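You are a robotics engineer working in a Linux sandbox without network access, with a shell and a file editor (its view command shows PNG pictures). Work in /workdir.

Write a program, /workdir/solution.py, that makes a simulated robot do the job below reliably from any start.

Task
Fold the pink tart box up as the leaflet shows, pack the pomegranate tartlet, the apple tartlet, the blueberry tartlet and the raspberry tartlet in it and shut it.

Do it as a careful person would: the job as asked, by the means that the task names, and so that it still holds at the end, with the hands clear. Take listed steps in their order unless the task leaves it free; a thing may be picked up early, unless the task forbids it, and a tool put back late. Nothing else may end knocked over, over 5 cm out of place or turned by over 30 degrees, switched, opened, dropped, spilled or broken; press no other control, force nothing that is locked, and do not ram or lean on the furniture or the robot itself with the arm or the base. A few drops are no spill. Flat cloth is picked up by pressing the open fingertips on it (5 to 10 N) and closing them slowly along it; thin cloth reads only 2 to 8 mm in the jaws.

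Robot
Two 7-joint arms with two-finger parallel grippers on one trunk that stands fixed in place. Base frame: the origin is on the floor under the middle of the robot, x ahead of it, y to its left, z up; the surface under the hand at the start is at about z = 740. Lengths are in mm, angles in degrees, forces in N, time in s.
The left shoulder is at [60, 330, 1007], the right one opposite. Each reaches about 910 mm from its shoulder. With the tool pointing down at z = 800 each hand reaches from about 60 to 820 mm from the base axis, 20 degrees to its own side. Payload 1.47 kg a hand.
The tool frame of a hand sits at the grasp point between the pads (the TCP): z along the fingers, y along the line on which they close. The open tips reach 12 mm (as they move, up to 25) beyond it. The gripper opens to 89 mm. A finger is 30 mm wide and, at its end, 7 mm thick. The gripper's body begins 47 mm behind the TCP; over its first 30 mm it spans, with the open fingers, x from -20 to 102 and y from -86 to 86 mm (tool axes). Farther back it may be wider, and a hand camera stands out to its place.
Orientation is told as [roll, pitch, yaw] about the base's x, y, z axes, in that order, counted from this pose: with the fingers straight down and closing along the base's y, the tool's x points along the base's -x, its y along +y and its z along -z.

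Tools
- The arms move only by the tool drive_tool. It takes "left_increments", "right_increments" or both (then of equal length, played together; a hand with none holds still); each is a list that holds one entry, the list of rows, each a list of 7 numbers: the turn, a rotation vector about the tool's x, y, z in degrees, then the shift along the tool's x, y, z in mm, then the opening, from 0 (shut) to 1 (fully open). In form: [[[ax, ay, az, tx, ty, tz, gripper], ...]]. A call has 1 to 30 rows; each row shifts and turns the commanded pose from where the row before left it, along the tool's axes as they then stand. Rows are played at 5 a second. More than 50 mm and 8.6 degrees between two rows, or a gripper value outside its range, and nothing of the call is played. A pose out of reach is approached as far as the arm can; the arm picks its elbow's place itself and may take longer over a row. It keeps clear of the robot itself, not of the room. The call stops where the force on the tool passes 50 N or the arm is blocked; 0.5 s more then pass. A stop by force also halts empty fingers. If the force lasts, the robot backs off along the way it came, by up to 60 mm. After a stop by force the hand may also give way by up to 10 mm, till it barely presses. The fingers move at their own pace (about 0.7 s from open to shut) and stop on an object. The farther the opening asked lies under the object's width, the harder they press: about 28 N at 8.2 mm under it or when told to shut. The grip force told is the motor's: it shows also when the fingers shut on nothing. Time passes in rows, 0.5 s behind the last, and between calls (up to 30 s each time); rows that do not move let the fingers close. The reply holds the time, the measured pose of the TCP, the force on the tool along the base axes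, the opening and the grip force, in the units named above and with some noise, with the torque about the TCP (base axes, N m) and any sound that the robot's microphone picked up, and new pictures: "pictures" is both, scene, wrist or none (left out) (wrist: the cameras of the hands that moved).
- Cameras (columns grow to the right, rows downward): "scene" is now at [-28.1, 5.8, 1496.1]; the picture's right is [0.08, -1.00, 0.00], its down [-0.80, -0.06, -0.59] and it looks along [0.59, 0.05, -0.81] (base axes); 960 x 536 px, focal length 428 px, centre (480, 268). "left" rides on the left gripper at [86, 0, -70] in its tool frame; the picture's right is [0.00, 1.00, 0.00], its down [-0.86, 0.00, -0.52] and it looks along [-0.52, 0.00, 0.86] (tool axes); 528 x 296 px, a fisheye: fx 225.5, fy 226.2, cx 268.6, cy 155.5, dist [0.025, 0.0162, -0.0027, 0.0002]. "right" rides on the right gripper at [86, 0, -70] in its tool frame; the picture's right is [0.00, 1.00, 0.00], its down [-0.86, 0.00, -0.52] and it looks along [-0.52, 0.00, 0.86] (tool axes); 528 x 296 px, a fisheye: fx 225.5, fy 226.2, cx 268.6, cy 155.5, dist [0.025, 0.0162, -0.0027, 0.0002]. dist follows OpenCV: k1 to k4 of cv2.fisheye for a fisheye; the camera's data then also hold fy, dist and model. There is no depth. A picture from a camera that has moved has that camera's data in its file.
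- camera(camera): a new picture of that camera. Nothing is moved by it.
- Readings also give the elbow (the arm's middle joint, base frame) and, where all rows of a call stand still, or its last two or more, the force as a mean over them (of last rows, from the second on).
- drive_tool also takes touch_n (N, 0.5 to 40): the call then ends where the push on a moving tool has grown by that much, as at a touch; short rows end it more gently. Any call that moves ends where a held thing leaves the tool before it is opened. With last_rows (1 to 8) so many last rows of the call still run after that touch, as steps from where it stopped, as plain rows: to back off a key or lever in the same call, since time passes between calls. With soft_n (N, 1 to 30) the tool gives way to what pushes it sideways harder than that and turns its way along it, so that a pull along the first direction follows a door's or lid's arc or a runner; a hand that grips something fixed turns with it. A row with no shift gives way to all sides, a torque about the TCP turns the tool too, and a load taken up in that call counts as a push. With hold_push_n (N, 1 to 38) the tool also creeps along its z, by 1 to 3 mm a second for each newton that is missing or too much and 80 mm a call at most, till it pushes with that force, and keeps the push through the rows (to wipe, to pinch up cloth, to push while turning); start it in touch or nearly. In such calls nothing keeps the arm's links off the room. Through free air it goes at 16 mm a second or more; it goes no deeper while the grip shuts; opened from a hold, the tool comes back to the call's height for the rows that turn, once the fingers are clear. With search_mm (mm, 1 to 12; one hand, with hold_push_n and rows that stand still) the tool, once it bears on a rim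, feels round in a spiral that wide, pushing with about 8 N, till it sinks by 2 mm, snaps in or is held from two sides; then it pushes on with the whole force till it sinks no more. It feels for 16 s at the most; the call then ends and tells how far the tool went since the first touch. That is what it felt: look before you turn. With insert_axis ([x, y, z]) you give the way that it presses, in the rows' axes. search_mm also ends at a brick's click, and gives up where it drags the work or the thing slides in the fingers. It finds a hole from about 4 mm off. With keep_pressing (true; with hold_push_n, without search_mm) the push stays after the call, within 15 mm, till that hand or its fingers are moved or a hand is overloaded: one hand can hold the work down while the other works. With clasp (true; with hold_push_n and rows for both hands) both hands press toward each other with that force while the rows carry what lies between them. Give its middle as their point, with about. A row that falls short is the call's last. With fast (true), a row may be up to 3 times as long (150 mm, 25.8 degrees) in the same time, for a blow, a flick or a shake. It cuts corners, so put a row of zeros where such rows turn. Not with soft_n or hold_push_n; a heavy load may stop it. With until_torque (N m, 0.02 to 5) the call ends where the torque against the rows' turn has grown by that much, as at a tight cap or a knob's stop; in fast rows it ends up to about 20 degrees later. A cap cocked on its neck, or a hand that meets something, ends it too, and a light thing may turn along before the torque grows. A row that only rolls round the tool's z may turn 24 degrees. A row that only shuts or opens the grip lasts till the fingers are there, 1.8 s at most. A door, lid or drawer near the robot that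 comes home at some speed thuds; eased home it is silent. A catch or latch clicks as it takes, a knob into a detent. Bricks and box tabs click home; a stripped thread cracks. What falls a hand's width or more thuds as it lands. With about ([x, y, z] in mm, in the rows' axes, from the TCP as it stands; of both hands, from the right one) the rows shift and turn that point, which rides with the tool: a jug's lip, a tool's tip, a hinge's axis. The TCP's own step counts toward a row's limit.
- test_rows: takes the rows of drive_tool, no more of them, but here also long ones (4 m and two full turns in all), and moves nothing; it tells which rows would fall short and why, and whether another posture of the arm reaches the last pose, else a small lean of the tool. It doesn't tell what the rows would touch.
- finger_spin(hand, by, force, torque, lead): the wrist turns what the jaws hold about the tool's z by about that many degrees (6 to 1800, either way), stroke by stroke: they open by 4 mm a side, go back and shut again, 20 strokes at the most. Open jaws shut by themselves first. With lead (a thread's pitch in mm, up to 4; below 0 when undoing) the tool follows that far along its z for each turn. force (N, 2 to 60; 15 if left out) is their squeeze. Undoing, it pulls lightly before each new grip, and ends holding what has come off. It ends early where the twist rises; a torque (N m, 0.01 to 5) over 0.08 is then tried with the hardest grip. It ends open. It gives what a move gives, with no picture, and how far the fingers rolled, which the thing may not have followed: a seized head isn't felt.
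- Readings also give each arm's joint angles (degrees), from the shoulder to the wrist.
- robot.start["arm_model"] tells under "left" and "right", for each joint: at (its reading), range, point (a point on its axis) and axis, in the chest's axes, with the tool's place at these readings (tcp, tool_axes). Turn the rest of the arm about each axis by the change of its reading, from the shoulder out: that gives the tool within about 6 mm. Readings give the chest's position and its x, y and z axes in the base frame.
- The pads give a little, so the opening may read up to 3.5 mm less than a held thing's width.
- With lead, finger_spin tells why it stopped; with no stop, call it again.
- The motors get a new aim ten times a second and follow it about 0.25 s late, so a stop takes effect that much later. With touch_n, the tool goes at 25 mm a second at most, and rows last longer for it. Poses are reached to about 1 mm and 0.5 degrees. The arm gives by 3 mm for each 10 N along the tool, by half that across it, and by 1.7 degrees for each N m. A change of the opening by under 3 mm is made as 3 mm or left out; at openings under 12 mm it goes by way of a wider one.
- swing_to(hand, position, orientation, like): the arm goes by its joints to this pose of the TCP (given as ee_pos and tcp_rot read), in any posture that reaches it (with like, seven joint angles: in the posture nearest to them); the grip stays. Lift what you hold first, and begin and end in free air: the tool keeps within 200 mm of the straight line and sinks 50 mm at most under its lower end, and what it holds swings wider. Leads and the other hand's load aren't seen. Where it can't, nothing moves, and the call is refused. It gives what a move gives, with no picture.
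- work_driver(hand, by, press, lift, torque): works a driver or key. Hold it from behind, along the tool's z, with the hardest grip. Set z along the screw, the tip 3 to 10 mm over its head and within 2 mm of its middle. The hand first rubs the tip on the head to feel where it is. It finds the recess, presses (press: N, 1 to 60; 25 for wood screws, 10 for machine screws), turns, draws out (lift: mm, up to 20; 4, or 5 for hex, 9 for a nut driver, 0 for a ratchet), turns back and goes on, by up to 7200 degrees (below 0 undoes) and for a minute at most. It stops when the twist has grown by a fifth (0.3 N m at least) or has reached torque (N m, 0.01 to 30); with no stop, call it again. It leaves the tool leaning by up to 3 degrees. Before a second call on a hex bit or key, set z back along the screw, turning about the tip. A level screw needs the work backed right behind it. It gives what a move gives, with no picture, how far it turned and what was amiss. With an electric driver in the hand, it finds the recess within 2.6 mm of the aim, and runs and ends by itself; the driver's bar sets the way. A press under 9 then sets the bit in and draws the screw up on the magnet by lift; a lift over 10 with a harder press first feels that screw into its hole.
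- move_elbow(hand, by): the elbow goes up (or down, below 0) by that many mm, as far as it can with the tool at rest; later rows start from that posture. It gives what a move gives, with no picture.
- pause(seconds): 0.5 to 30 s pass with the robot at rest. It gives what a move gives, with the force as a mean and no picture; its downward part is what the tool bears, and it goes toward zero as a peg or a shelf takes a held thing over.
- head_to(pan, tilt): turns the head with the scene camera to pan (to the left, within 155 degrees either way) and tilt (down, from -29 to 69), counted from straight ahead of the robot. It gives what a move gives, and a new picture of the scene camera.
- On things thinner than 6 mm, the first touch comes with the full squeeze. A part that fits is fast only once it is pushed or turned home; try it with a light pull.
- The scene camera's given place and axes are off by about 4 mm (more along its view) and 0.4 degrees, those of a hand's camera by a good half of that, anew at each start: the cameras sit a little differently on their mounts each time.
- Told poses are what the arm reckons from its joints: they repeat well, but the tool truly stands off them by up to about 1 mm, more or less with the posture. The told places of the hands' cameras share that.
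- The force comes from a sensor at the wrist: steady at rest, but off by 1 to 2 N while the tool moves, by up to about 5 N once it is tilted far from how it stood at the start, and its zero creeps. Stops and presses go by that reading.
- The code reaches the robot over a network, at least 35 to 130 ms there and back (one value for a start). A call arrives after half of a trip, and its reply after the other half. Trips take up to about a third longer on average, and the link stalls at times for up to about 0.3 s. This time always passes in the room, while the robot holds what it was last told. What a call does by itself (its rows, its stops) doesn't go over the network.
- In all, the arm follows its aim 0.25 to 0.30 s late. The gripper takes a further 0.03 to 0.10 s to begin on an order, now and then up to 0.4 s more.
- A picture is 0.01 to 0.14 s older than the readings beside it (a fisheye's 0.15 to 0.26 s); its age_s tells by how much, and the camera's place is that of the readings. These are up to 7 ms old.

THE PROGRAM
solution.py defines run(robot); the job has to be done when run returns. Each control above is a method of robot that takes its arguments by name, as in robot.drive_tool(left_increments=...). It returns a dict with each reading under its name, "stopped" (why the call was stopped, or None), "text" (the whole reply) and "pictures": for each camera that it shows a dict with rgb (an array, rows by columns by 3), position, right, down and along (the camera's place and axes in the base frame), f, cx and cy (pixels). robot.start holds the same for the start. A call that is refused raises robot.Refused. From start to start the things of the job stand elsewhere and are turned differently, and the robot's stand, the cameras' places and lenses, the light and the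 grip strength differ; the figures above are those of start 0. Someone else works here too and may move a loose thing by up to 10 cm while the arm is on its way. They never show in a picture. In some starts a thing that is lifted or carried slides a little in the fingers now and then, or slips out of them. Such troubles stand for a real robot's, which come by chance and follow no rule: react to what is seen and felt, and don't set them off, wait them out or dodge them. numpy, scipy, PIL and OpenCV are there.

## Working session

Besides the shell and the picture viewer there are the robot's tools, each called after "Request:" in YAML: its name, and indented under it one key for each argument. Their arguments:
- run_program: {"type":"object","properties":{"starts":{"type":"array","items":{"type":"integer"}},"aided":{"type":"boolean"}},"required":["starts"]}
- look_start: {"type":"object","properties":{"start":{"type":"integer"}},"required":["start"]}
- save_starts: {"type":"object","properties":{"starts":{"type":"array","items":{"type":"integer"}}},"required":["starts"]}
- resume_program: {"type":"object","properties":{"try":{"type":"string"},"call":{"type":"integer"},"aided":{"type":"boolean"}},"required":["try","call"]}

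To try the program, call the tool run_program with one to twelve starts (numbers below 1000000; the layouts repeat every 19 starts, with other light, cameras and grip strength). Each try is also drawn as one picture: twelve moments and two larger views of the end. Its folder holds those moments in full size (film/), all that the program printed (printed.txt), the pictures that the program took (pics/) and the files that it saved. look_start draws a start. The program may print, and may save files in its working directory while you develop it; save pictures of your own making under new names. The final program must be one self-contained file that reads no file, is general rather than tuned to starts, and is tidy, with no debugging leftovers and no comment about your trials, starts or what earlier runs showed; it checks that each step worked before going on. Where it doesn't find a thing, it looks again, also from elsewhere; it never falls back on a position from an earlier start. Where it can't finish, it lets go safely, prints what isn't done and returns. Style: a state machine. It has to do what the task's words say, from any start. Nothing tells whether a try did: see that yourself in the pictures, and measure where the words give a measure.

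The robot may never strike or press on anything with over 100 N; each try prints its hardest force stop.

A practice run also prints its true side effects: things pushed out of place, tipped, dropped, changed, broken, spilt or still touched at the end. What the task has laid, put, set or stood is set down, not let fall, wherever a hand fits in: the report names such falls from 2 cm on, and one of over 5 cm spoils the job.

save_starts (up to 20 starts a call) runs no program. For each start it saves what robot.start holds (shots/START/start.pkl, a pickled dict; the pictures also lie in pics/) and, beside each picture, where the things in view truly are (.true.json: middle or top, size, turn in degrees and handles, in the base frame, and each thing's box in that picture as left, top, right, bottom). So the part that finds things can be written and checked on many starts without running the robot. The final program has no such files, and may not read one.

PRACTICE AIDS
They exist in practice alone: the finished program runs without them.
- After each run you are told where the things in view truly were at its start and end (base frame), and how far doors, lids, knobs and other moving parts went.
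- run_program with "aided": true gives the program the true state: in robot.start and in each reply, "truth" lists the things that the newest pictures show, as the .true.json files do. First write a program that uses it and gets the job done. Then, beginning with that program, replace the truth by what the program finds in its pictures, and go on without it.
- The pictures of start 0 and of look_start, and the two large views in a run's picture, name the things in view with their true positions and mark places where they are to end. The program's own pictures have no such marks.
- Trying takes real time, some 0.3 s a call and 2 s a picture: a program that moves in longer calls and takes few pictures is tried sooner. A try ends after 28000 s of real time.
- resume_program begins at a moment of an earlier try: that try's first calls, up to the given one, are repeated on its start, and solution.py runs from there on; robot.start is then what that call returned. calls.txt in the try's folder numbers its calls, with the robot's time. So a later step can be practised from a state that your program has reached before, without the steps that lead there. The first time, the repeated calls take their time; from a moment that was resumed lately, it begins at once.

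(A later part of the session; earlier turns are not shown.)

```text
truly, at the start (base frame, mm): pink tart box middle [338.0, 87.0, 741.0], turned 3.0 degrees; pomegranate tartlet middle [570.0, 182.0, 761.0], turned -90.0 degrees; pink tart box inside top [338.0, 89.0, 743.0], turned 3.0 degrees; apple tartlet middle [570.0, 90.0, 761.0], turned -50.0 degrees; blueberry tartlet middle [569.0, -2.0, 761.0], turned -10.0 degrees; raspberry tartlet middle [568.0, -94.0, 761.0], turned 30.0 degrees; pink tart box right front ear middle [455.0, -25.0, 741.0], turned to -0.0 degrees (shut 90.0, open 0.0); pink tart box inner wall middle [346.0, -87.0, 741.0], turned to 0.0 degrees (shut 90.0, open 0.0); pink tart box wall top middle [345.0, -59.0, 741.0], turned to -0.0 degrees (shut 90.0, open 0.0); pink tart box front wall middle [343.0, -30.0, 741.0], turned to -0.0 degrees (shut 90.0, open 0.0); tart board middle [569.0, 44.0, 744.0], turned -90.0 degrees; pink tart box right side middle [450.0, 93.0, 741.0], turned to 0.0 degrees (shut 90.0, open 0.0); pink tart box right back ear middle [444.0, 209.0, 741.0], turned to 0.0 degrees (shut 90.0, open 0.0); pink tart box back wall middle [333.0, 205.0, 741.0], turned to -0.0 degrees (shut 90.0, open 0.0); pink tart box left front ear middle [231.0, -35.0, 741.0], turned to -0.0 degrees (shut 90.0, open 0.0); pink tart box right lid wing middle [429.0, 324.0, 741.0], turned to 0.0 degrees (shut 90.0, open 0.0)
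truly, at the end (base frame, mm): pink tart box middle [375.0, -41.0, 741.0], turned 0.0 degrees; pomegranate tartlet middle [340.0, -6.0, 756.0], turned 180.0 degrees; pink tart box inside top [375.0, -40.0, 743.0], turned 0.0 degrees; apple tartlet middle [340.0, -77.0, 756.0], turned -46.0 degrees; blueberry tartlet middle [410.0, -77.0, 756.0], turned -91.0 degrees; raspberry tartlet middle [410.0, -6.0, 756.0], turned 51.0 degrees; lolly stick middle [470.0, 510.0, 795.0], turned -90.0 degrees; lolly stick middle [520.0, 510.0, 795.0], turned -90.0 degrees; lolly stick middle [470.0, 555.0, 795.0], turned -90.0 degrees; lolly stick middle [520.0, 555.0, 795.0], turned -90.0 degrees; stand post middle [470.0, 600.0, 793.0], turned -90.0 degrees; yellow mould lid middle [388.0, 522.0, 750.0], turned -90.0 degrees; stand post middle [520.0, 600.0, 793.0], turned -90.0 degrees; drying block middle [495.0, 555.0, 753.0], turned -90.0 degrees; red mould lid middle [310.0, 522.0, 750.0], turned -90.0 degrees; blue mould lid middle [388.0, 600.0, 750.0], turned -90.0 degrees
truly, parts that move: pink tart box right front ear turns from 90 (shut) to 0 (open) degrees: -0 at the start, -41.1 to 158.6 on the way, 89.6 at the end; pink tart box inner wall turns from 90 (shut) to 0 (open) degrees: 0 at the start, 0 to 110.3 on the way, 90.4 at the end; pink tart box wall top turns from 90 (shut) to 0 (open) degrees: -0 at the start, -0 to 98.3 on the way, 88.8 at the end; pink tart box front wall turns from 90 (shut) to 0 (open) degrees: -0 at the start, -0 to 90.6 on the way, 89.4 at the end; pink tart box right side turns from 90 (shut) to 0 (open) degrees: 0 at the start, 0 to 149.9 on the way, 90 at the end; pink tart box right back ear turns from 90 (shut) to 0 (open) degrees: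 0 at the start, -41 to 156.3 on the way, 90 at the end; pink tart box back wall turns from 90 (shut) to 0 (open) degrees: -0 at the start, -0 to 90.5 on the way, 90.5 at the end; pink tart box left front ear turns from 90 (shut) to 0 (open) degrees: -0 at the start, -71.1 to 158.1 on the way, 89.6 at the end
The box is folded, packed and shut.

start 197: the program ran to its end; ended at 644 s after 313 calls; force stops 0; side effects: none; picture: runs/042_start197/film.png
truly, at the start (base frame, mm): pink tart box middle [409.0, -185.0, 741.0], turned -5.0 degrees; pomegranate tartlet middle [598.0, -9.0, 761.0], turned -94.0 degrees; pink tart box inside top [409.0, -183.0, 743.0], turned -5.0 degrees; apple tartlet middle [592.0, -100.0, 761.0], turned -54.0 degrees; blueberry tartlet middle [587.0, -192.0, 761.0], turned -14.0 degrees; raspberry tartlet middle [581.0, -284.0, 761.0], turned 26.0 degrees; pink tart box right front ear middle [510.0, -312.0, 741.0], turned to -0.0 degrees (shut 90.0, open 0.0); pink tart box wall top middle [395.0, -331.0, 741.0], turned to -0.0 degrees (shut 90.0, open 0.0); pink tart box inner wall middle [393.0, -359.0, 741.0], turned to 0.0 degrees (shut 90.0, open 0.0); pink tart box front wall middle [398.0, -302.0, 741.0], turned to -0.0 degrees (shut 90.0, open 0.0); pink tart box lid middle [430.0, 43.0, 741.0], turned to 0.0 degrees (shut 90.0, open 0.0); pink tart box right side middle [520.0, -195.0, 741.0], turned to 0.0 degrees (shut 90.0, open 0.0); pink tart box left lid wing middle [329.0, 56.0, 741.0], turned to 0.0 degrees (shut 90.0, open 0.0); pink tart box back wall middle [420.0, -68.0, 741.0], turned to -0.0 degrees (shut 90.0, open 0.0); pink tart box lid flap middle [440.0, 150.0, 741.0],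 turned to 0.0 degrees (shut 90.0, open 0.0); pink tart box left front ear middle [286.0, -292.0, 741.0], turned to -0.0 degrees (shut 90.0, open 0.0)
truly, at the end (base frame, mm): pink tart box middle [387.0, -246.0, 741.0], turned 0.0 degrees; pomegranate tartlet middle [353.0, -208.0, 756.0], turned -168.0 degrees; pink tart box inside top [387.0, -244.0, 743.0], turned 0.0 degrees; apple tartlet middle [355.0, -278.0, 756.0], turned -33.0 degrees; blueberry tartlet middle [426.0, -278.0, 756.0], turned -75.0 degrees; raspberry tartlet middle [424.0, -207.0, 756.0], turned 66.0 degrees; lolly stick middle [470.0, 355.0, 795.0], turned -90.0 degrees; lolly stick middle [520.0, 355.0, 795.0], turned -90.0 degrees; stand post middle [470.0, 400.0, 793.0], turned -90.0 degrees; lolly stick middle [470.0, 310.0, 795.0], turned -90.0 degrees; stand post middle [520.0, 400.0, 793.0], turned -90.0 degrees; lolly stick middle [520.0, 310.0, 795.0], turned -90.0 degrees; drying block middle [495.0, 355.0, 753.0], turned -90.0 degrees; pink tart box wall top middle [387.0, -334.0, 793.0], turned to 87.7 degrees (shut 90.0, open 0.0); blue mould lid middle [388.0, 400.0, 750.0], turned -90.0 degrees; yellow mould lid middle [388.0, 322.0, 750.0], turned -90.0 degrees
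truly, parts that move: pink tart box right front ear turns from 90 (shut) to 0 (open) degrees: -0 at the start, -60.7 to 158.7 on the way, 89.6 at the end; pink tart box wall top turns from 90 (shut) to 0 (open) degrees: -0 at the start, -0 to 98.2 on the way, 87.7 at the end; pink tart box inner wall turns from 90 (shut) to 0 (open) degrees: 0 at the start, 0 to 110.6 on the way, 91.5 at the end; pink tart box front wall turns from 90 (shut) to 0 (open) degrees: -0 at the start, -0 to 90.5 on the way, 89.4 at the end; pink tart box lid turns from 90 (shut) to 0 (open) degrees: 0 at the start, -1.8 to 92.1 on the way, 92.1 at the end; pink tart box right side turns from 90 (shut) to 0 (open) degrees: 0 at the start, 0 to 155.4 on the way, 90.7 at the end; pink tart box left lid wing turns from 90 (shut) to 0 (open) degrees: 0 at the start, 0 to 138.7 on the way, 92.2 at the end; pink tart box back wall turns from 90 (shut) to 0 (open) degrees: -0 at the start, -0 to 90.5 on the way, 90.5 at the end
The box is folded, packed and shut.

start 198: the program ran to its end; ended at 660 s after 316 calls; force stops 0; side effects: none; picture: runs/042_start198/film.png
truly, at the start (base frame, mm): pink tart box middle [439.0, -79.0, 741.0], turned 7.0 degrees; pomegranate tartlet middle [702.0, 118.0, 761.0], turned -90.0 degrees; pink tart box inside top [438.0, -77.0, 743.0], turned 7.0 degrees; apple tartlet middle [703.0, 26.0, 761.0], turned -50.0 degrees; blueberry tartlet middle [703.0, -66.0, 761.0], turned -10.0 degrees; raspberry tartlet middle [704.0, -158.0, 761.0], turned 30.0 degrees; pink tart box inner wall middle [461.0, -252.0, 741.0], turned to -0.0 degrees (shut 90.0, open 0.0); pink tart box wall top middle [457.0, -224.0, 741.0], turned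 to -0.0 degrees (shut 90.0, open 0.0); pink tart box right front ear middle [565.0, -181.0, 741.0], turned to -0.0 degrees (shut 90.0, open 0.0); pink tart box front wall middle [453.0, -195.0, 741.0], turned to -0.0 degrees (shut 90.0, open 0.0); pink tart box lid middle [410.0, 149.0, 741.0], turned to 0.0 degrees (shut 90.0, open 0.0); pink tart box right lid wing middle [511.0, 165.0, 741.0], turned to 0.0 degrees (shut 90.0, open 0.0); pink tart box lid flap middle [396.0, 255.0, 741.0], turned to 0.0 degrees (shut 90.0, open 0.0); pink tart box back wall middle [424.0, 37.0, 741.0], turned to -0.0 degrees (shut 90.0, open 0.0); pink tart box left lid wing middle [308.0, 139.0, 741.0], turned to 0.0 degrees (shut 90.0, open 0.0); pink tart box right back ear middle [535.0, 51.0, 741.0], turned to 0.0 degrees (shut 90.0, open 0.0)
truly, at the end (base frame, mm): pink tart box middle [439.0, -196.0, 741.0], turned 0.0 degrees; pomegranate tartlet middle [406.0, -161.0, 756.0], turned -115.0 degrees; pink tart box inside top [439.0, -195.0, 743.0], turned 0.0 degrees; apple tartlet middle [406.0, -230.0, 756.0], turned 20.0 degrees; raspberry tartlet middle [476.0, -160.0, 756.0], turned 57.0 degrees; lolly stick middle [570.0, 405.0, 795.0], turned -90.0 degrees; lolly stick middle [570.0, 360.0, 795.0], turned -90.0 degrees; stand post middle [570.0, 450.0, 793.0], turned -90.0 degrees; lolly stick middle [620.0, 405.0, 795.0], turned -90.0 degrees; lolly stick middle [620.0, 360.0, 795.0], turned -90.0 degrees; yellow mould lid middle [488.0, 372.0, 750.0], turned -90.0 degrees; blue mould lid middle [488.0, 450.0, 750.0], turned -90.0 degrees; stand post middle [620.0, 450.0, 793.0], turned -90.0 degrees; red mould lid middle [410.0, 372.0, 750.0], turned -90.0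 degrees; green mould lid middle [410.0, 450.0, 750.0], turned -90.0 degrees; drying block middle [595.0, 405.0, 753.0], turned -90.0 degrees
truly, parts that move: pink tart box inner wall turns from 90 (shut) to 0 (open) degrees: -0 at the start, -0 to 110.5 on the way, 92.6 at the end; pink tart box wall top turns from 90 (shut) to 0 (open) degrees: -0 at the start, -0 to 98.3 on the way, 86.6 at the end; pink tart box right front ear turns from 90 (shut) to 0 (open) degrees: -0 at the start, -57.5 to 155.4 on the way, 89.6 at the end; pink tart box front wall turns from 90 (shut) to 0 (open) degrees: -0 at the start, -0 to 90.5 on the way, 89.4 at the end; pink tart box lid turns from 90 (shut) to 0 (open) degrees: 0 at the start, -2.5 to 92.5 on the way, 92.5 at the end; pink tart box right lid wing turns from 90 (shut) to 0 (open) degrees: 0 at the start, 0 to 139.7 on the way, 90.8 at the end; pink tart box lid flap turns from 90 (shut) to 0 (open) degrees: 0 at the start, 0 to 99.7 on the way, 87.2 at the end; pink tart box back wall turns from 90 (shut) to 0 (open) degrees: -0 at the start, -0 to 90.5 on the way, 90.5 at the end
The box is folded, packed and shut.

start 199: the program ran to its end; ended at 700 s after 354 calls; force stops 0; side effects: none; picture: runs/042_start199/film.png
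truly, at the start (base frame, mm): pink tart box middle [436.0, 30.0, 741.0], turned -11.0 degrees; pomegranate tartlet middle [655.0, 122.0, 761.0], turned -93.0 degrees; pink tart box inside top [436.0, 32.0, 743.0], turned -11.0 degrees; apple tartlet middle [650.0, 30.0, 761.0], turned -53.0 degrees; blueberry tartlet middle [646.0, -62.0, 761.0], turned -13.0 degrees; raspberry tartlet middle [641.0, -154.0, 761.0], turned 27.0 degrees; pink tart box lid middle [480.0, 255.0, 741.0], turned to 0.0 degrees (shut 90.0, open 0.0); pink tart box back wall middle [459.0, 145.0, 741.0], turned to -0.0 degrees (shut 90.0, open 0.0); pink tart box right lid wing middle [581.0, 239.0, 741.0], turned to 0.0 degrees (shut 90.0, open 0.0); lolly stick middle [520.0, 410.0, 795.0], turned -90.0 degrees; pink tart box right back ear middle [569.0, 123.0, 741.0], turned to 0.0 degrees (shut 90.0, open 0.0); lolly stick middle [570.0, 410.0, 795.0], turned -90.0 degrees; pink tart box left lid wing middle [381.0, 278.0, 741.0], turned to 0.0 degrees (shut 90.0, open 0.0); pink tart box inner wall middle [402.0, -141.0, 741.0], turned to 0.0 degrees (shut 90.0, open 0.0); pink tart box left back ear middle [349.0, 166.0, 741.0], turned to 0.0 degrees (shut 90.0, open 0.0); pink tart box lid flap middle [501.0, 361.0, 741.0], turned to 0.0 degrees (shut 90.0, open 0.0)
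truly, at the end (base frame, mm): pink tart box middle [429.0, -143.0, 741.0], turned 0.0 degrees; pomegranate tartlet middle [396.0, -108.0, 756.0], turned -119.0 degrees; pink tart box inside top [429.0, -142.0, 743.0], turned 0.0 degrees; apple tartlet middle [398.0, -176.0, 756.0], turned -34.0 degrees; blueberry tartlet middle [469.0, -179.0, 756.0], turned -79.0 degrees; raspberry tartlet middle [466.0, -105.0, 756.0], turned 56.0 degrees; lolly stick middle [520.0, 410.0, 795.0], turned -90.0 degrees; lolly stick middle [520.0, 455.0, 795.0], turned -90.0 degrees; lolly stick middle [570.0, 410.0, 795.0], turned -90.0 degrees; lolly stick middle [570.0, 455.0, 795.0], turned -90.0 degrees; stand post middle [520.0, 500.0, 793.0], turned -90.0 degrees; stand post middle [570.0, 500.0, 793.0], turned -90.0 degrees; yellow mould lid middle [438.0, 422.0, 750.0], turned -90.0 degrees; drying block middle [545.0, 455.0, 753.0], turned -90.0 degrees; blue mould lid middle [438.0, 500.0, 750.0], turned -90.0 degrees; red mould lid middle [360.0, 422.0, 750.0], turned -90.0 degrees
truly, parts that move: pink tart box lid turns from 90 (shut) to 0 (open) degrees: 0 at the start, -2.8 to 92.3 on the way, 92.3 at the end; pink tart box back wall turns from 90 (shut) to 0 (open) degrees: -0 at the start, -0 to 90.5 on the way, 90.5 at the end; pink tart box right lid wing turns from 90 (shut) to 0 (open) degrees: 0 at the start, 0 to 138.9 on the way, 90.7 at the end; pink tart box right back ear turns from 90 (shut) to 0 (open) degrees: 0 at the start, -47.9 to 160.3 on the way, 90 at the end; pink tart box left lid wing turns from 90 (shut) to 0 (open) degrees: 0 at the start, 0 to 137.9 on the way, 92 at the end; pink tart box inner wall turns from 90 (shut) to 0 (open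) degrees: 0 at the start, 0 to 126.7 on the way, 104.8 at the end; pink tart box left back ear turns from 90 (shut) to 0 (open) degrees: 0 at the start, -68.5 to 129.2 on the way, 90 at the end; pink tart box lid flap turns from 90 (shut) to 0 (open) degrees: 0 at the start, 0 to 100.6 on the way, 87.4 at the end
place_blank: left hand out of reach, approached as far as the arm can: row 7 (row 7: the arm would meet the robot's body; short by 2.0 mm and 0.0 degrees)
The box is folded, packed and shut.

start 201: the program ran to its end; ended at 678 s after 351 calls; force stops 0; side effects: none; picture: runs/042_start201/film.png
truly, at the start (base frame, mm): pink tart box middle [453.0, -51.0, 741.0], turned 30.0 degrees; pomegranate tartlet middle [679.0, 264.0, 761.0], turned -87.0 degrees; pink tart box inside top [453.0, -50.0, 743.0], turned 30.0 degrees; apple tartlet middle [683.0, 172.0, 761.0], turned -47.0 degrees; blueberry tartlet middle [687.0, 80.0, 761.0], turned -7.0 degrees; raspberry tartlet middle [692.0, -12.0, 761.0], turned 33.0 degrees; pink tart box right lid wing middle [426.0, 201.0, 741.0], turned to 0.0 degrees (shut 90.0, open 0.0); pink tart box left front ear middle [415.0, -209.0, 741.0], turned to -0.0 degrees (shut 90.0, open 0.0); lolly stick middle [570.0, 460.0, 795.0], turned -90.0 degrees; pink tart box front wall middle [512.0, -153.0, 741.0], turned to -0.0 degrees (shut 90.0, open 0.0); pink tart box wall top middle [526.0, -178.0, 741.0], turned to -0.0 degrees (shut 90.0, open 0.0); pink tart box left side middle [356.0, -107.0, 741.0], turned to 0.0 degrees (shut 90.0, open 0.0); pink tart box inner wall middle [540.0, -203.0, 741.0], turned to -0.0 degrees (shut 90.0, open 0.0); lolly stick middle [620.0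, 460.0, 795.0], turned -90.0 degrees; pink tart box right back ear middle [493.0, 106.0, 741.0], turned to 0.0 degrees (shut 90.0, open 0.0); pink tart box lid middle [339.0, 148.0, 741.0], turned to -0.0 degrees (shut 90.0, open 0.0)
truly, at the end (base frame, mm): pink tart box middle [440.0, -97.0, 741.0], turned 0.0 degrees; pomegranate tartlet middle [406.0, -63.0, 756.0], turned -125.0 degrees; pink tart box inside top [440.0, -95.0, 743.0], turned 0.0 degrees; apple tartlet middle [406.0, -133.0, 756.0], turned 12.0 degrees; blueberry tartlet middle [479.0, -133.0, 756.0], turned -33.0 degrees; raspberry tartlet middle [475.0, -63.0, 756.0], turned 56.0 degrees; lolly stick middle [570.0, 460.0, 795.0], turned -90.0 degrees; lolly stick middle [570.0, 505.0, 795.0], turned -90.0 degrees; lolly stick middle [620.0, 460.0, 795.0], turned -90.0 degrees; lolly stick middle [620.0, 505.0, 795.0], turned -90.0 degrees; yellow mould lid middle [488.0, 472.0, 750.0], turned -90.0 degrees; red mould lid middle [410.0, 472.0, 750.0], turned -90.0 degrees; stand post middle [570.0, 550.0, 793.0], turned -90.0 degrees; blue mould lid middle [488.0, 550.0, 750.0], turned -90.0 degrees; stand post middle [620.0, 550.0, 793.0], turned -90.0 degrees; drying block middle [595.0, 505.0, 753.0], turned -90.0 degrees
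truly, parts that move: pink tart box right lid wing turns from 90 (shut) to 0 (open) degrees: 0 at the start, 0 to 137.8 on the way, 88.7 at the end; pink tart box left front ear turns from 90 (shut) to 0 (open) degrees: -0 at the start, -68.6 to 129 on the way, 89.6 at the end; pink tart box front wall turns from 90 (shut) to 0 (open) degrees: -0 at the start, -0 to 90.5 on the way, 89.4 at the end; pink tart box wall top turns from 90 (shut) to 0 (open) degrees: -0 at the start, -0 to 98.4 on the way, 88.4 at the end; pink tart box left side turns from 90 (shut) to 0 (open) degrees: 0 at the start, 0 to 157.7 on the way, 90.1 at the end; pink tart box inner wall turns from 90 (shut) to 0 (open) degrees: -0 at the start, -0 to 108.2 on the way, 90.8 at the end; pink tart box right back ear turns from 90 (shut) to 0 (open) degrees: 0 at the start, -48.8 to 159 on the way, 90.1 at the end; pink tart box lid turns from 90 (shut) to 0 (open) degrees: -0 at the start, -1.3 to 92.2 on the way, 92.2 at the end
The box is folded, packed and shut.

start 202: the program ran to its end; ended at 687 s after 351 calls; force stops 0; side effects: none; picture: runs/042_start202/film.png
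truly, at the start (base frame, mm): pink tart box middle [364.0, -140.0, 741.0], turned 0.0 degrees; pomegranate tartlet middle [599.0, 0.0, 761.0], turned -91.0 degrees; pink tart box inside top [364.0, -138.0, 743.0], turned 0.0 degrees; apple tartlet middle [598.0, -92.0, 761.0], turned -51.0 degrees; blueberry tartlet middle [596.0, -184.0, 761.0], turned -11.0 degrees; raspberry tartlet middle [595.0, -276.0, 761.0], turned 29.0 degrees; pink tart box right lid wing middle [465.0, 93.0, 741.0], turned to 0.0 degrees (shut 90.0, open 0.0); pink tart box right back ear middle [475.0, -23.0, 741.0], turned to 0.0 degrees (shut 90.0, open 0.0); pink tart box inner wall middle [364.0, -315.0, 741.0], turned to 0.0 degrees (shut 90.0, open 0.0); pink tart box right front ear middle [476.0, -257.0, 741.0], turned to -0.0 degrees (shut 90.0, open 0.0); pink tart box wall top middle [364.0, -286.0, 741.0], turned to -0.0 degrees (shut 90.0, open 0.0); pink tart box lid middle [363.0, 89.0, 741.0], turned to 0.0 degrees (shut 90.0, open 0.0); pink tart box back wall middle [363.0, -23.0, 741.0], turned to -0.0 degrees (shut 90.0, open 0.0); pink tart box front wall middle [364.0, -257.0, 741.0], turned to -0.0 degrees (shut 90.0, open 0.0); pink tart box right side middle [476.0, -140.0, 741.0], turned to 0.0 degrees (shut 90.0, open 0.0); pink tart box lid flap middle [363.0, 197.0, 741.0], turned to 0.0 degrees (shut 90.0, open 0.0)
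truly, at the end (base frame, mm): pink tart box middle [396.0, -245.0, 741.0], turned 0.0 degrees; pomegranate tartlet middle [363.0, -211.0, 756.0], turned -167.0 degrees; pink tart box inside top [396.0, -243.0, 743.0], turned 0.0 degrees; apple tartlet middle [363.0, -278.0, 756.0], turned -33.0 degrees; blueberry tartlet middle [432.0, -280.0, 756.0], turned -76.0 degrees; raspberry tartlet middle [432.0, -208.0, 756.0], turned 69.0 degrees; lolly stick middle [470.0, 355.0, 795.0], turned -90.0 degrees; lolly stick middle [520.0, 355.0, 795.0], turned -90.0 degrees; stand post middle [470.0, 400.0, 793.0], turned -90.0 degrees; lolly stick middle [470.0, 310.0, 795.0], turned -90.0 degrees; stand post middle [520.0, 400.0, 793.0], turned -90.0 degrees; lolly stick middle [520.0, 310.0, 795.0], turned -90.0 degrees; drying block middle [495.0, 355.0, 753.0], turned -90.0 degrees; pink tart box wall top middle [396.0, -334.0, 793.0], turned to 87.5 degrees (shut 90.0, open 0.0); blue mould lid middle [388.0, 400.0, 750.0], turned -90.0 degrees; pink tart box right front ear middle [453.0, -334.0, 767.0], turned to 89.6 degrees (shut 90.0, open 0.0)
truly, parts that move: pink tart box right lid wing turns from 90 (shut) to 0 (open) degrees: 0 at the start, 0 to 141.6 on the way, 91.2 at the end; pink tart box right back ear turns from 90 (shut) to 0 (open) degrees: 0 at the start, -52.7 to 158.9 on the way, 90 at the end; pink tart box inner wall turns from 90 (shut) to 0 (open) degrees: 0 at the start, 0 to 110.3 on the way, 91.7 at the end; pink tart box right front ear turns from 90 (shut) to 0 (open) degrees: -0 at the start, -52.7 to 157.9 on the way, 89.6 at the end; pink tart box wall top turns from 90 (shut) to 0 (open) degrees: -0 at the start, -0 to 97.9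 on the way, 87.5 at the end; pink tart box lid turns from 90 (shut) to 0 (open) degrees: 0 at the start, -2.8 to 92.2 on the way, 92.2 at the end; pink tart box back wall turns from 90 (shut) to 0 (open) degrees: -0 at the start, -0 to 90.5 on the way, 90.5 at the end; pink tart box front wall turns from 90 (shut) to 0 (open) degrees: -0 at the start, -0 to 90.5 on the way, 89.4 at the end
pack: stopped in row 3 (right hand): the held thing left the tool; the commanded pose is now the measured one
pack: stopped in row 2 (right hand): the held thing left the tool; the commanded pose is now the measured one
The box is folded, packed and shut.

start 203: the program ran to its end; ended at 662 s after 330 calls; force stops 0; side effects: none; picture: runs/042_start203/film.png
truly, at the start (base frame, mm): pink tart box middle [440.0, -36.0, 741.0], turned 17.0 degrees; pomegranate tartlet middle [687.0, 85.0, 761.0], turned -92.0 degrees; pink tart box inside top [440.0, -34.0, 743.0], turned 17.0 degrees; apple tartlet middle [684.0, -7.0, 761.0], turned -52.0 degrees; blueberry tartlet middle [681.0, -99.0, 761.0], turned -12.0 degrees; raspberry tartlet middle [677.0, -191.0, 761.0], turned 28.0 degrees; pink tart box inner wall middle [492.0, -202.0, 741.0], turned to -0.0 degrees (shut 90.0, open 0.0); pink tart box wall top middle [484.0, -175.0, 741.0], turned to -0.0 degrees (shut 90.0, open 0.0); pink tart box front wall middle [475.0, -148.0, 741.0], turned to -0.0 degrees (shut 90.0, open 0.0); pink tart box left front ear middle [368.0, -181.0, 741.0], turned to -0.0 degrees (shut 90.0, open 0.0); pink tart box right front ear middle [582.0, -114.0, 741.0], turned to -0.0 degrees (shut 90.0, open 0.0); pink tart box right lid wing middle [468.0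, 217.0, 741.0], turned to 0.0 degrees (shut 90.0, open 0.0); pink tart box lid middle [372.0, 183.0, 741.0], turned to -0.0 degrees (shut 90.0, open 0.0); pink tart box back wall middle [405.0, 76.0, 741.0], turned to -0.0 degrees (shut 90.0, open 0.0); pink tart box right back ear middle [512.0, 109.0, 741.0], turned to 0.0 degrees (shut 90.0, open 0.0); pink tart box lid flap middle [339.0, 285.0, 741.0], turned to 0.0 degrees (shut 90.0, open 0.0)
truly, at the end (base frame, mm): pink tart box middle [444.0, -141.0, 741.0], turned 0.0 degrees; pomegranate tartlet middle [411.0, -107.0, 756.0], turned -118.0 degrees; pink tart box inside top [444.0, -139.0, 743.0], turned 0.0 degrees; apple tartlet middle [408.0, -176.0, 756.0], turned -34.0 degrees; blueberry tartlet middle [479.0, -176.0, 756.0], turned -79.0 degrees; raspberry tartlet middle [479.0, -107.0, 756.0], turned 56.0 degrees; lolly stick middle [570.0, 410.0, 795.0], turned -90.0 degrees; lolly stick middle [570.0, 455.0, 795.0], turned -90.0 degrees; lolly stick middle [620.0, 410.0, 795.0], turned -90.0 degrees; lolly stick middle [620.0, 455.0, 795.0], turned -90.0 degrees; stand post middle [570.0, 500.0, 793.0], turned -90.0 degrees; yellow mould lid middle [488.0, 422.0, 750.0], turned -90.0 degrees; red mould lid middle [410.0, 422.0, 750.0], turned -90.0 degrees; blue mould lid middle [488.0, 500.0, 750.0], turned -90.0 degrees; stand post middle [620.0, 500.0, 793.0], turned -90.0 degrees; green mould lid middle [410.0, 500.0, 750.0], turned -90.0 degrees
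truly, parts that move: pink tart box inner wall turns from 90 (shut) to 0 (open) degrees: -0 at the start, -0 to 107.5 on the way, 90.1 at the end; pink tart box wall top turns from 90 (shut) to 0 (open) degrees: -0 at the start, -0 to 97.9 on the way, 89.1 at the end; pink tart box front wall turns from 90 (shut) to 0 (open) degrees: -0 at the start, -0 to 90.6 on the way, 89.4 at the end; pink tart box left front ear turns from 90 (shut) to 0 (open) degrees: -0 at the start, -71.3 to 128.3 on the way, 89.6 at the end; pink tart box right front ear turns from 90 (shut) to 0 (open) degrees: -0 at the start, -37.2 to 160.9 on the way, 89.6 at the end; pink tart box right lid wing turns from 90 (shut) to 0 (open) degrees: 0 at the start, 0 to 145 on the way, 92.8 at the end; pink tart box lid turns from 90 (shut) to 0 (open) degrees: -0 at the start, -2.9 to 92.1 on the way, 92.1 at the end; pink tart box back wall turns from 90 (shut) to 0 (open) degrees: -0 at the start, -0 to 90.5 on the way, 90.5 at the end
pack: stopped in row 6 (right hand): the held thing left the tool; the commanded pose is now the measured one
The box is folded, packed and shut.

start 204: the program ran to its end; ended at 648 s after 322 calls; force stops 0; side effects: none; picture: runs/042_start204/film.png
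truly, at the start (base frame, mm): pink tart box middle [477.0, -178.0, 741.0], turned 18.0 degrees; pomegranate tartlet middle [677.0, 59.0, 761.0], turned -86.0 degrees; pink tart box inside top [476.0, -176.0, 743.0], turned 18.0 degrees; apple tartlet middle [684.0, -33.0, 761.0], turned -46.0 degrees; blueberry tartlet middle [691.0, -125.0, 761.0], turned -6.0 degrees; raspberry tartlet middle [698.0, -216.0, 761.0], turned 34.0 degrees; pink tart box left front ear middle [407.0, -324.0, 741.0], turned to -0.0 degrees (shut 90.0, open 0.0); pink tart box right lid wing middle [500.0, 75.0, 741.0], turned to 0.0 degrees (shut 90.0, open 0.0); pink tart box left side middle [370.0, -213.0, 741.0], turned to 0.0 degrees (shut 90.0, open 0.0); pink tart box lid middle [405.0, 40.0, 741.0], turned to 0.0 degrees (shut 90.0, open 0.0); pink tart box lid flap middle [371.0, 142.0, 741.0], turned to 0.0 degrees (shut 90.0, open 0.0); pink tart box front wall middle [513.0, -289.0, 741.0], turned to -0.0 degrees (shut 90.0, open 0.0); pink tart box wall top middle [522.0, -316.0, 741.0], turned to -0.0 degrees (shut 90.0, open 0.0); pink tart box inner wall middle [531.0, -343.0, 741.0], turned to -0.0 degrees (shut 90.0, open 0.0); pink tart box right back ear middle [546.0, -31.0, 741.0], turned to 0.0 degrees (shut 90.0, open 0.0); pink tart box back wall middle [440.0, -66.0, 741.0], turned to -0.0 degrees (shut 90.0, open 0.0)
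truly, at the end (base frame, mm): pink tart box middle [444.0, -194.0, 741.0], turned 0.0 degrees; pomegranate tartlet middle [409.0, -156.0, 756.0], turned -161.0 degrees; pink tart box inside top [444.0, -193.0, 743.0], turned 0.0 degrees; apple tartlet middle [409.0, -228.0, 756.0], turned -27.0 degrees; blueberry tartlet middle [481.0, -228.0, 756.0], turned -72.0 degrees; raspberry tartlet middle [480.0, -158.0, 756.0], turned 69.0 degrees; lolly stick middle [570.0, 405.0, 795.0], turned -90.0 degrees; lolly stick middle [570.0, 360.0, 795.0], turned -90.0 degrees; stand post middle [570.0, 450.0, 793.0], turned -90.0 degrees; lolly stick middle [620.0, 405.0, 795.0], turned -90.0 degrees; lolly stick middle [620.0, 360.0, 795.0], turned -90.0 degrees; yellow mould lid middle [488.0, 372.0, 750.0], turned -90.0 degrees; blue mould lid middle [488.0, 450.0, 750.0], turned -90.0 degrees; stand post middle [620.0, 450.0, 793.0], turned -90.0 degrees; red mould lid middle [410.0, 372.0, 750.0], turned -90.0 degrees; green mould lid middle [410.0, 450.0, 750.0], turned -90.0 degrees
truly, parts that move: pink tart box left front ear turns from 90 (shut) to 0 (open) degrees: -0 at the start, -68.4 to 129.4 on the way, 89.6 at the end; pink tart box right lid wing turns from 90 (shut) to 0 (open) degrees: 0 at the start, 0 to 142.4 on the way, 91.6 at the end; pink tart box left side turns from 90 (shut) to 0 (open) degrees: 0 at the start, 0 to 157.7 on the way, 89.7 at the end; pink tart box lid turns from 90 (shut) to 0 (open) degrees: 0 at the start, -2.8 to 92.3 on the way, 92.3 at the end; pink tart box lid flap turns from 90 (shut) to 0 (open) degrees: 0 at the start, 0 to 103.1 on the way, 87.3 at the end; pink tart box front wall turns from 90 (shut) to 0 (open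) degrees: -0 at the start, -0 to 90.5 on the way, 89.4 at the end; pink tart box wall top turns from 90 (shut) to 0 (open) degrees: -0 at the start, -0 to 98 on the way, 86.5 at the end; pink tart box inner wall turns from 90 (shut) to 0 (open) degrees: -0 at the start, -0 to 111.6 on the way, 92.7 at the end
The box is folded, packed and shut.

start 208: the program ran to its end; ended at 661 s after 319 calls; force stops 0; side effects: none; picture: runs/042_start208/film.png
truly, at the start (base frame, mm): pink tart box middle [391.0, -182.0, 741.0], turned 17.0 degrees; pomegranate tartlet middle [597.0, 235.0, 761.0], turned -89.0 degrees; pink tart box inside top [390.0, -180.0, 743.0], turned 17.0 degrees; apple tartlet middle [597.0, 143.0, 761.0], turned -49.0 degrees; blueberry tartlet middle [598.0, 51.0, 761.0], turned -9.0 degrees; raspberry tartlet middle [599.0, -41.0, 761.0], turned 31.0 degrees; lolly stick middle [470.0, 310.0, 795.0], turned -90.0 degrees; lolly stick middle [520.0, 310.0, 795.0], turned -90.0 degrees; lolly stick middle [470.0, 355.0, 795.0], turned -90.0 degrees; lolly stick middle [520.0, 355.0, 795.0], turned -90.0 degrees; pink tart box right lid wing middle [422.0, 70.0, 741.0], turned to 0.0 degrees (shut 90.0, open 0.0); pink tart box lid flap middle [295.0, 141.0, 741.0], turned to 0.0 degrees (shut 90.0, open 0.0); yellow mould lid middle [388.0, 322.0, 750.0], turned -90.0 degrees; pink tart box lid middle [326.0, 38.0, 741.0], turned to 0.0 degrees (shut 90.0, open 0.0); stand post middle [470.0, 400.0, 793.0], turned -90.0 degrees; tart board middle [598.0, 97.0, 744.0], turned -89.0 degrees
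truly, at the end (base frame, mm): pink tart box middle [397.0, -244.0, 741.0], turned 0.0 degrees; pomegranate tartlet middle [365.0, -213.0, 756.0], turned -123.0 degrees; pink tart box inside top [397.0, -243.0, 743.0], turned 0.0 degrees; apple tartlet middle [364.0, -280.0, 756.0], turned -43.0 degrees; blueberry tartlet middle [435.0, -283.0, 756.0], turned -89.0 degrees; raspberry tartlet middle [432.0, -208.0, 756.0], turned 47.0 degrees; lolly stick middle [470.0, 355.0, 795.0], turned -90.0 degrees; lolly stick middle [520.0, 355.0, 795.0], turned -90.0 degrees; stand post middle [470.0, 400.0, 793.0], turned -90.0 degrees; lolly stick middle [470.0, 310.0, 795.0], turned -90.0 degrees; stand post middle [520.0, 400.0, 793.0], turned -90.0 degrees; lolly stick middle [520.0, 310.0, 795.0], turned -90.0 degrees; drying block middle [495.0, 355.0, 753.0], turned -90.0 degrees; pink tart box wall top middle [397.0, -333.0, 793.0], turned to 88.6 degrees (shut 90.0, open 0.0); blue mould lid middle [388.0, 400.0, 750.0], turned -90.0 degrees; yellow mould lid middle [388.0, 322.0, 750.0], turned -90.0 degrees
truly, parts that move: pink tart box right lid wing turns from 90 (shut) to 0 (open) degrees: 0 at the start, 0 to 140.9 on the way, 90.5 at the end; pink tart box lid flap turns from 90 (shut) to 0 (open) degrees: 0 at the start, 0 to 99.9 on the way, 87.3 at the end; pink tart box lid turns from 90 (shut) to 0 (open) degrees: 0 at the start, -2.8 to 92.4 on the way, 92.4 at the end; pink tart box inner wall turns from 90 (shut) to 0 (open) degrees: 0 at the start, 0 to 105.5 on the way, 90.6 at the end; pink tart box wall top turns from 90 (shut) to 0 (open) degrees: -0 at the start, -0 to 98.2 on the way, 88.6 at the end; pink tart box front wall turns from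 90 (shut) to 0 (open) degrees: -0 at the start, -0 to 90.5 on the way, 89.4 at the end; pink tart box back wall turns from 90 (shut) to 0 (open) degrees: -0 at the start, -0 to 90.5 on the way, 90.5 at the end; pink tart box right back ear turns from 90 (shut) to 0 (open) degrees: 0 at the start, -58.1 to 157.9 on the way, 90 at the end
The box is folded, packed and shut.
```

```bash
cd /workdir; ls runs | tail -15; cmp solution.py final_v1.py && echo same; cat runs/042_start199/printed.txt; ls runs/042_start199 runs/042_start199/film runs/042_start199/pics | head -120
```

```text
039_start172
040_start172
041_start186
042_start190
042_start191
042_start193
042_start195
042_start197
042_start198
042_start199
042_start201
042_start202
042_start203
042_start204
042_start208
same
place_blank: left hand out of reach, approached as far as the arm can: row 7 (row 7: the arm would meet the robot's body; short by 2.0 mm and 0.0 degrees)
The box is folded, packed and shut.
runs/042_start199:
calls.txt
film
film.png
pics
printed.txt
solution.py

runs/042_start199/film:
00_0s.png
01_29s.png
02_54s.png
03_92s.png
04_121s.png
05_184s.png
06_234s.png
07_328s.png
08_405s.png
09_563s.png
10_662s.png
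11_700s.png

runs/042_start199/pics:
000_left.json
000_left.png
000_right.json
000_right.png
000_scene.json
000_scene.png
004_scene.json
004_scene.png
007_right.json
007_right.png
009_right.json
009_right.png
012_right.json
012_right.png
017_left.json
017_left.png
020_left.json
020_left.png
022_left.json
022_left.png
027_right.json
027_right.png
031_left.json
031_left.png
050_right.json
050_right.png
054_left.json
054_left.png
065_left.json
065_left.png
068_left.json
068_left.png
074_right.json
074_right.png
091_right.json
091_right.png
098_right.json
098_right.png
105_right.json
105_right.png
110_right.json
110_right.png
115_right.json
115_right.png
122_right.json
122_right.png
127_left.json
127_left.png
132_left.json
132_left.png
137_left.json
137_left.png
143_left.json
143_left.png
148_right.json
148_right.png
153_right.json
153_right.png
158_right.json
158_right.png
186_right.json
186_right.png
209_right.json
209_right.png
226_left.json
226_left.png
229_left.json
229_left.png
249_left.json
249_left.png
271_left.json
271_left.png
293_left.json
293_left.png
305_left.json
305_left.png
312_left.json
312_left.png
314_left.json
314_left.png
323_left.json
323_left.png
328_left.json
328_left.png
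332_right.json
332_right.png
334_right.json
334_right.png
343_right.json
343_right.png
348_right.json
348_right.png
351_right.json
351_right.png
353_right.json
353_right.png
361_right.json
```

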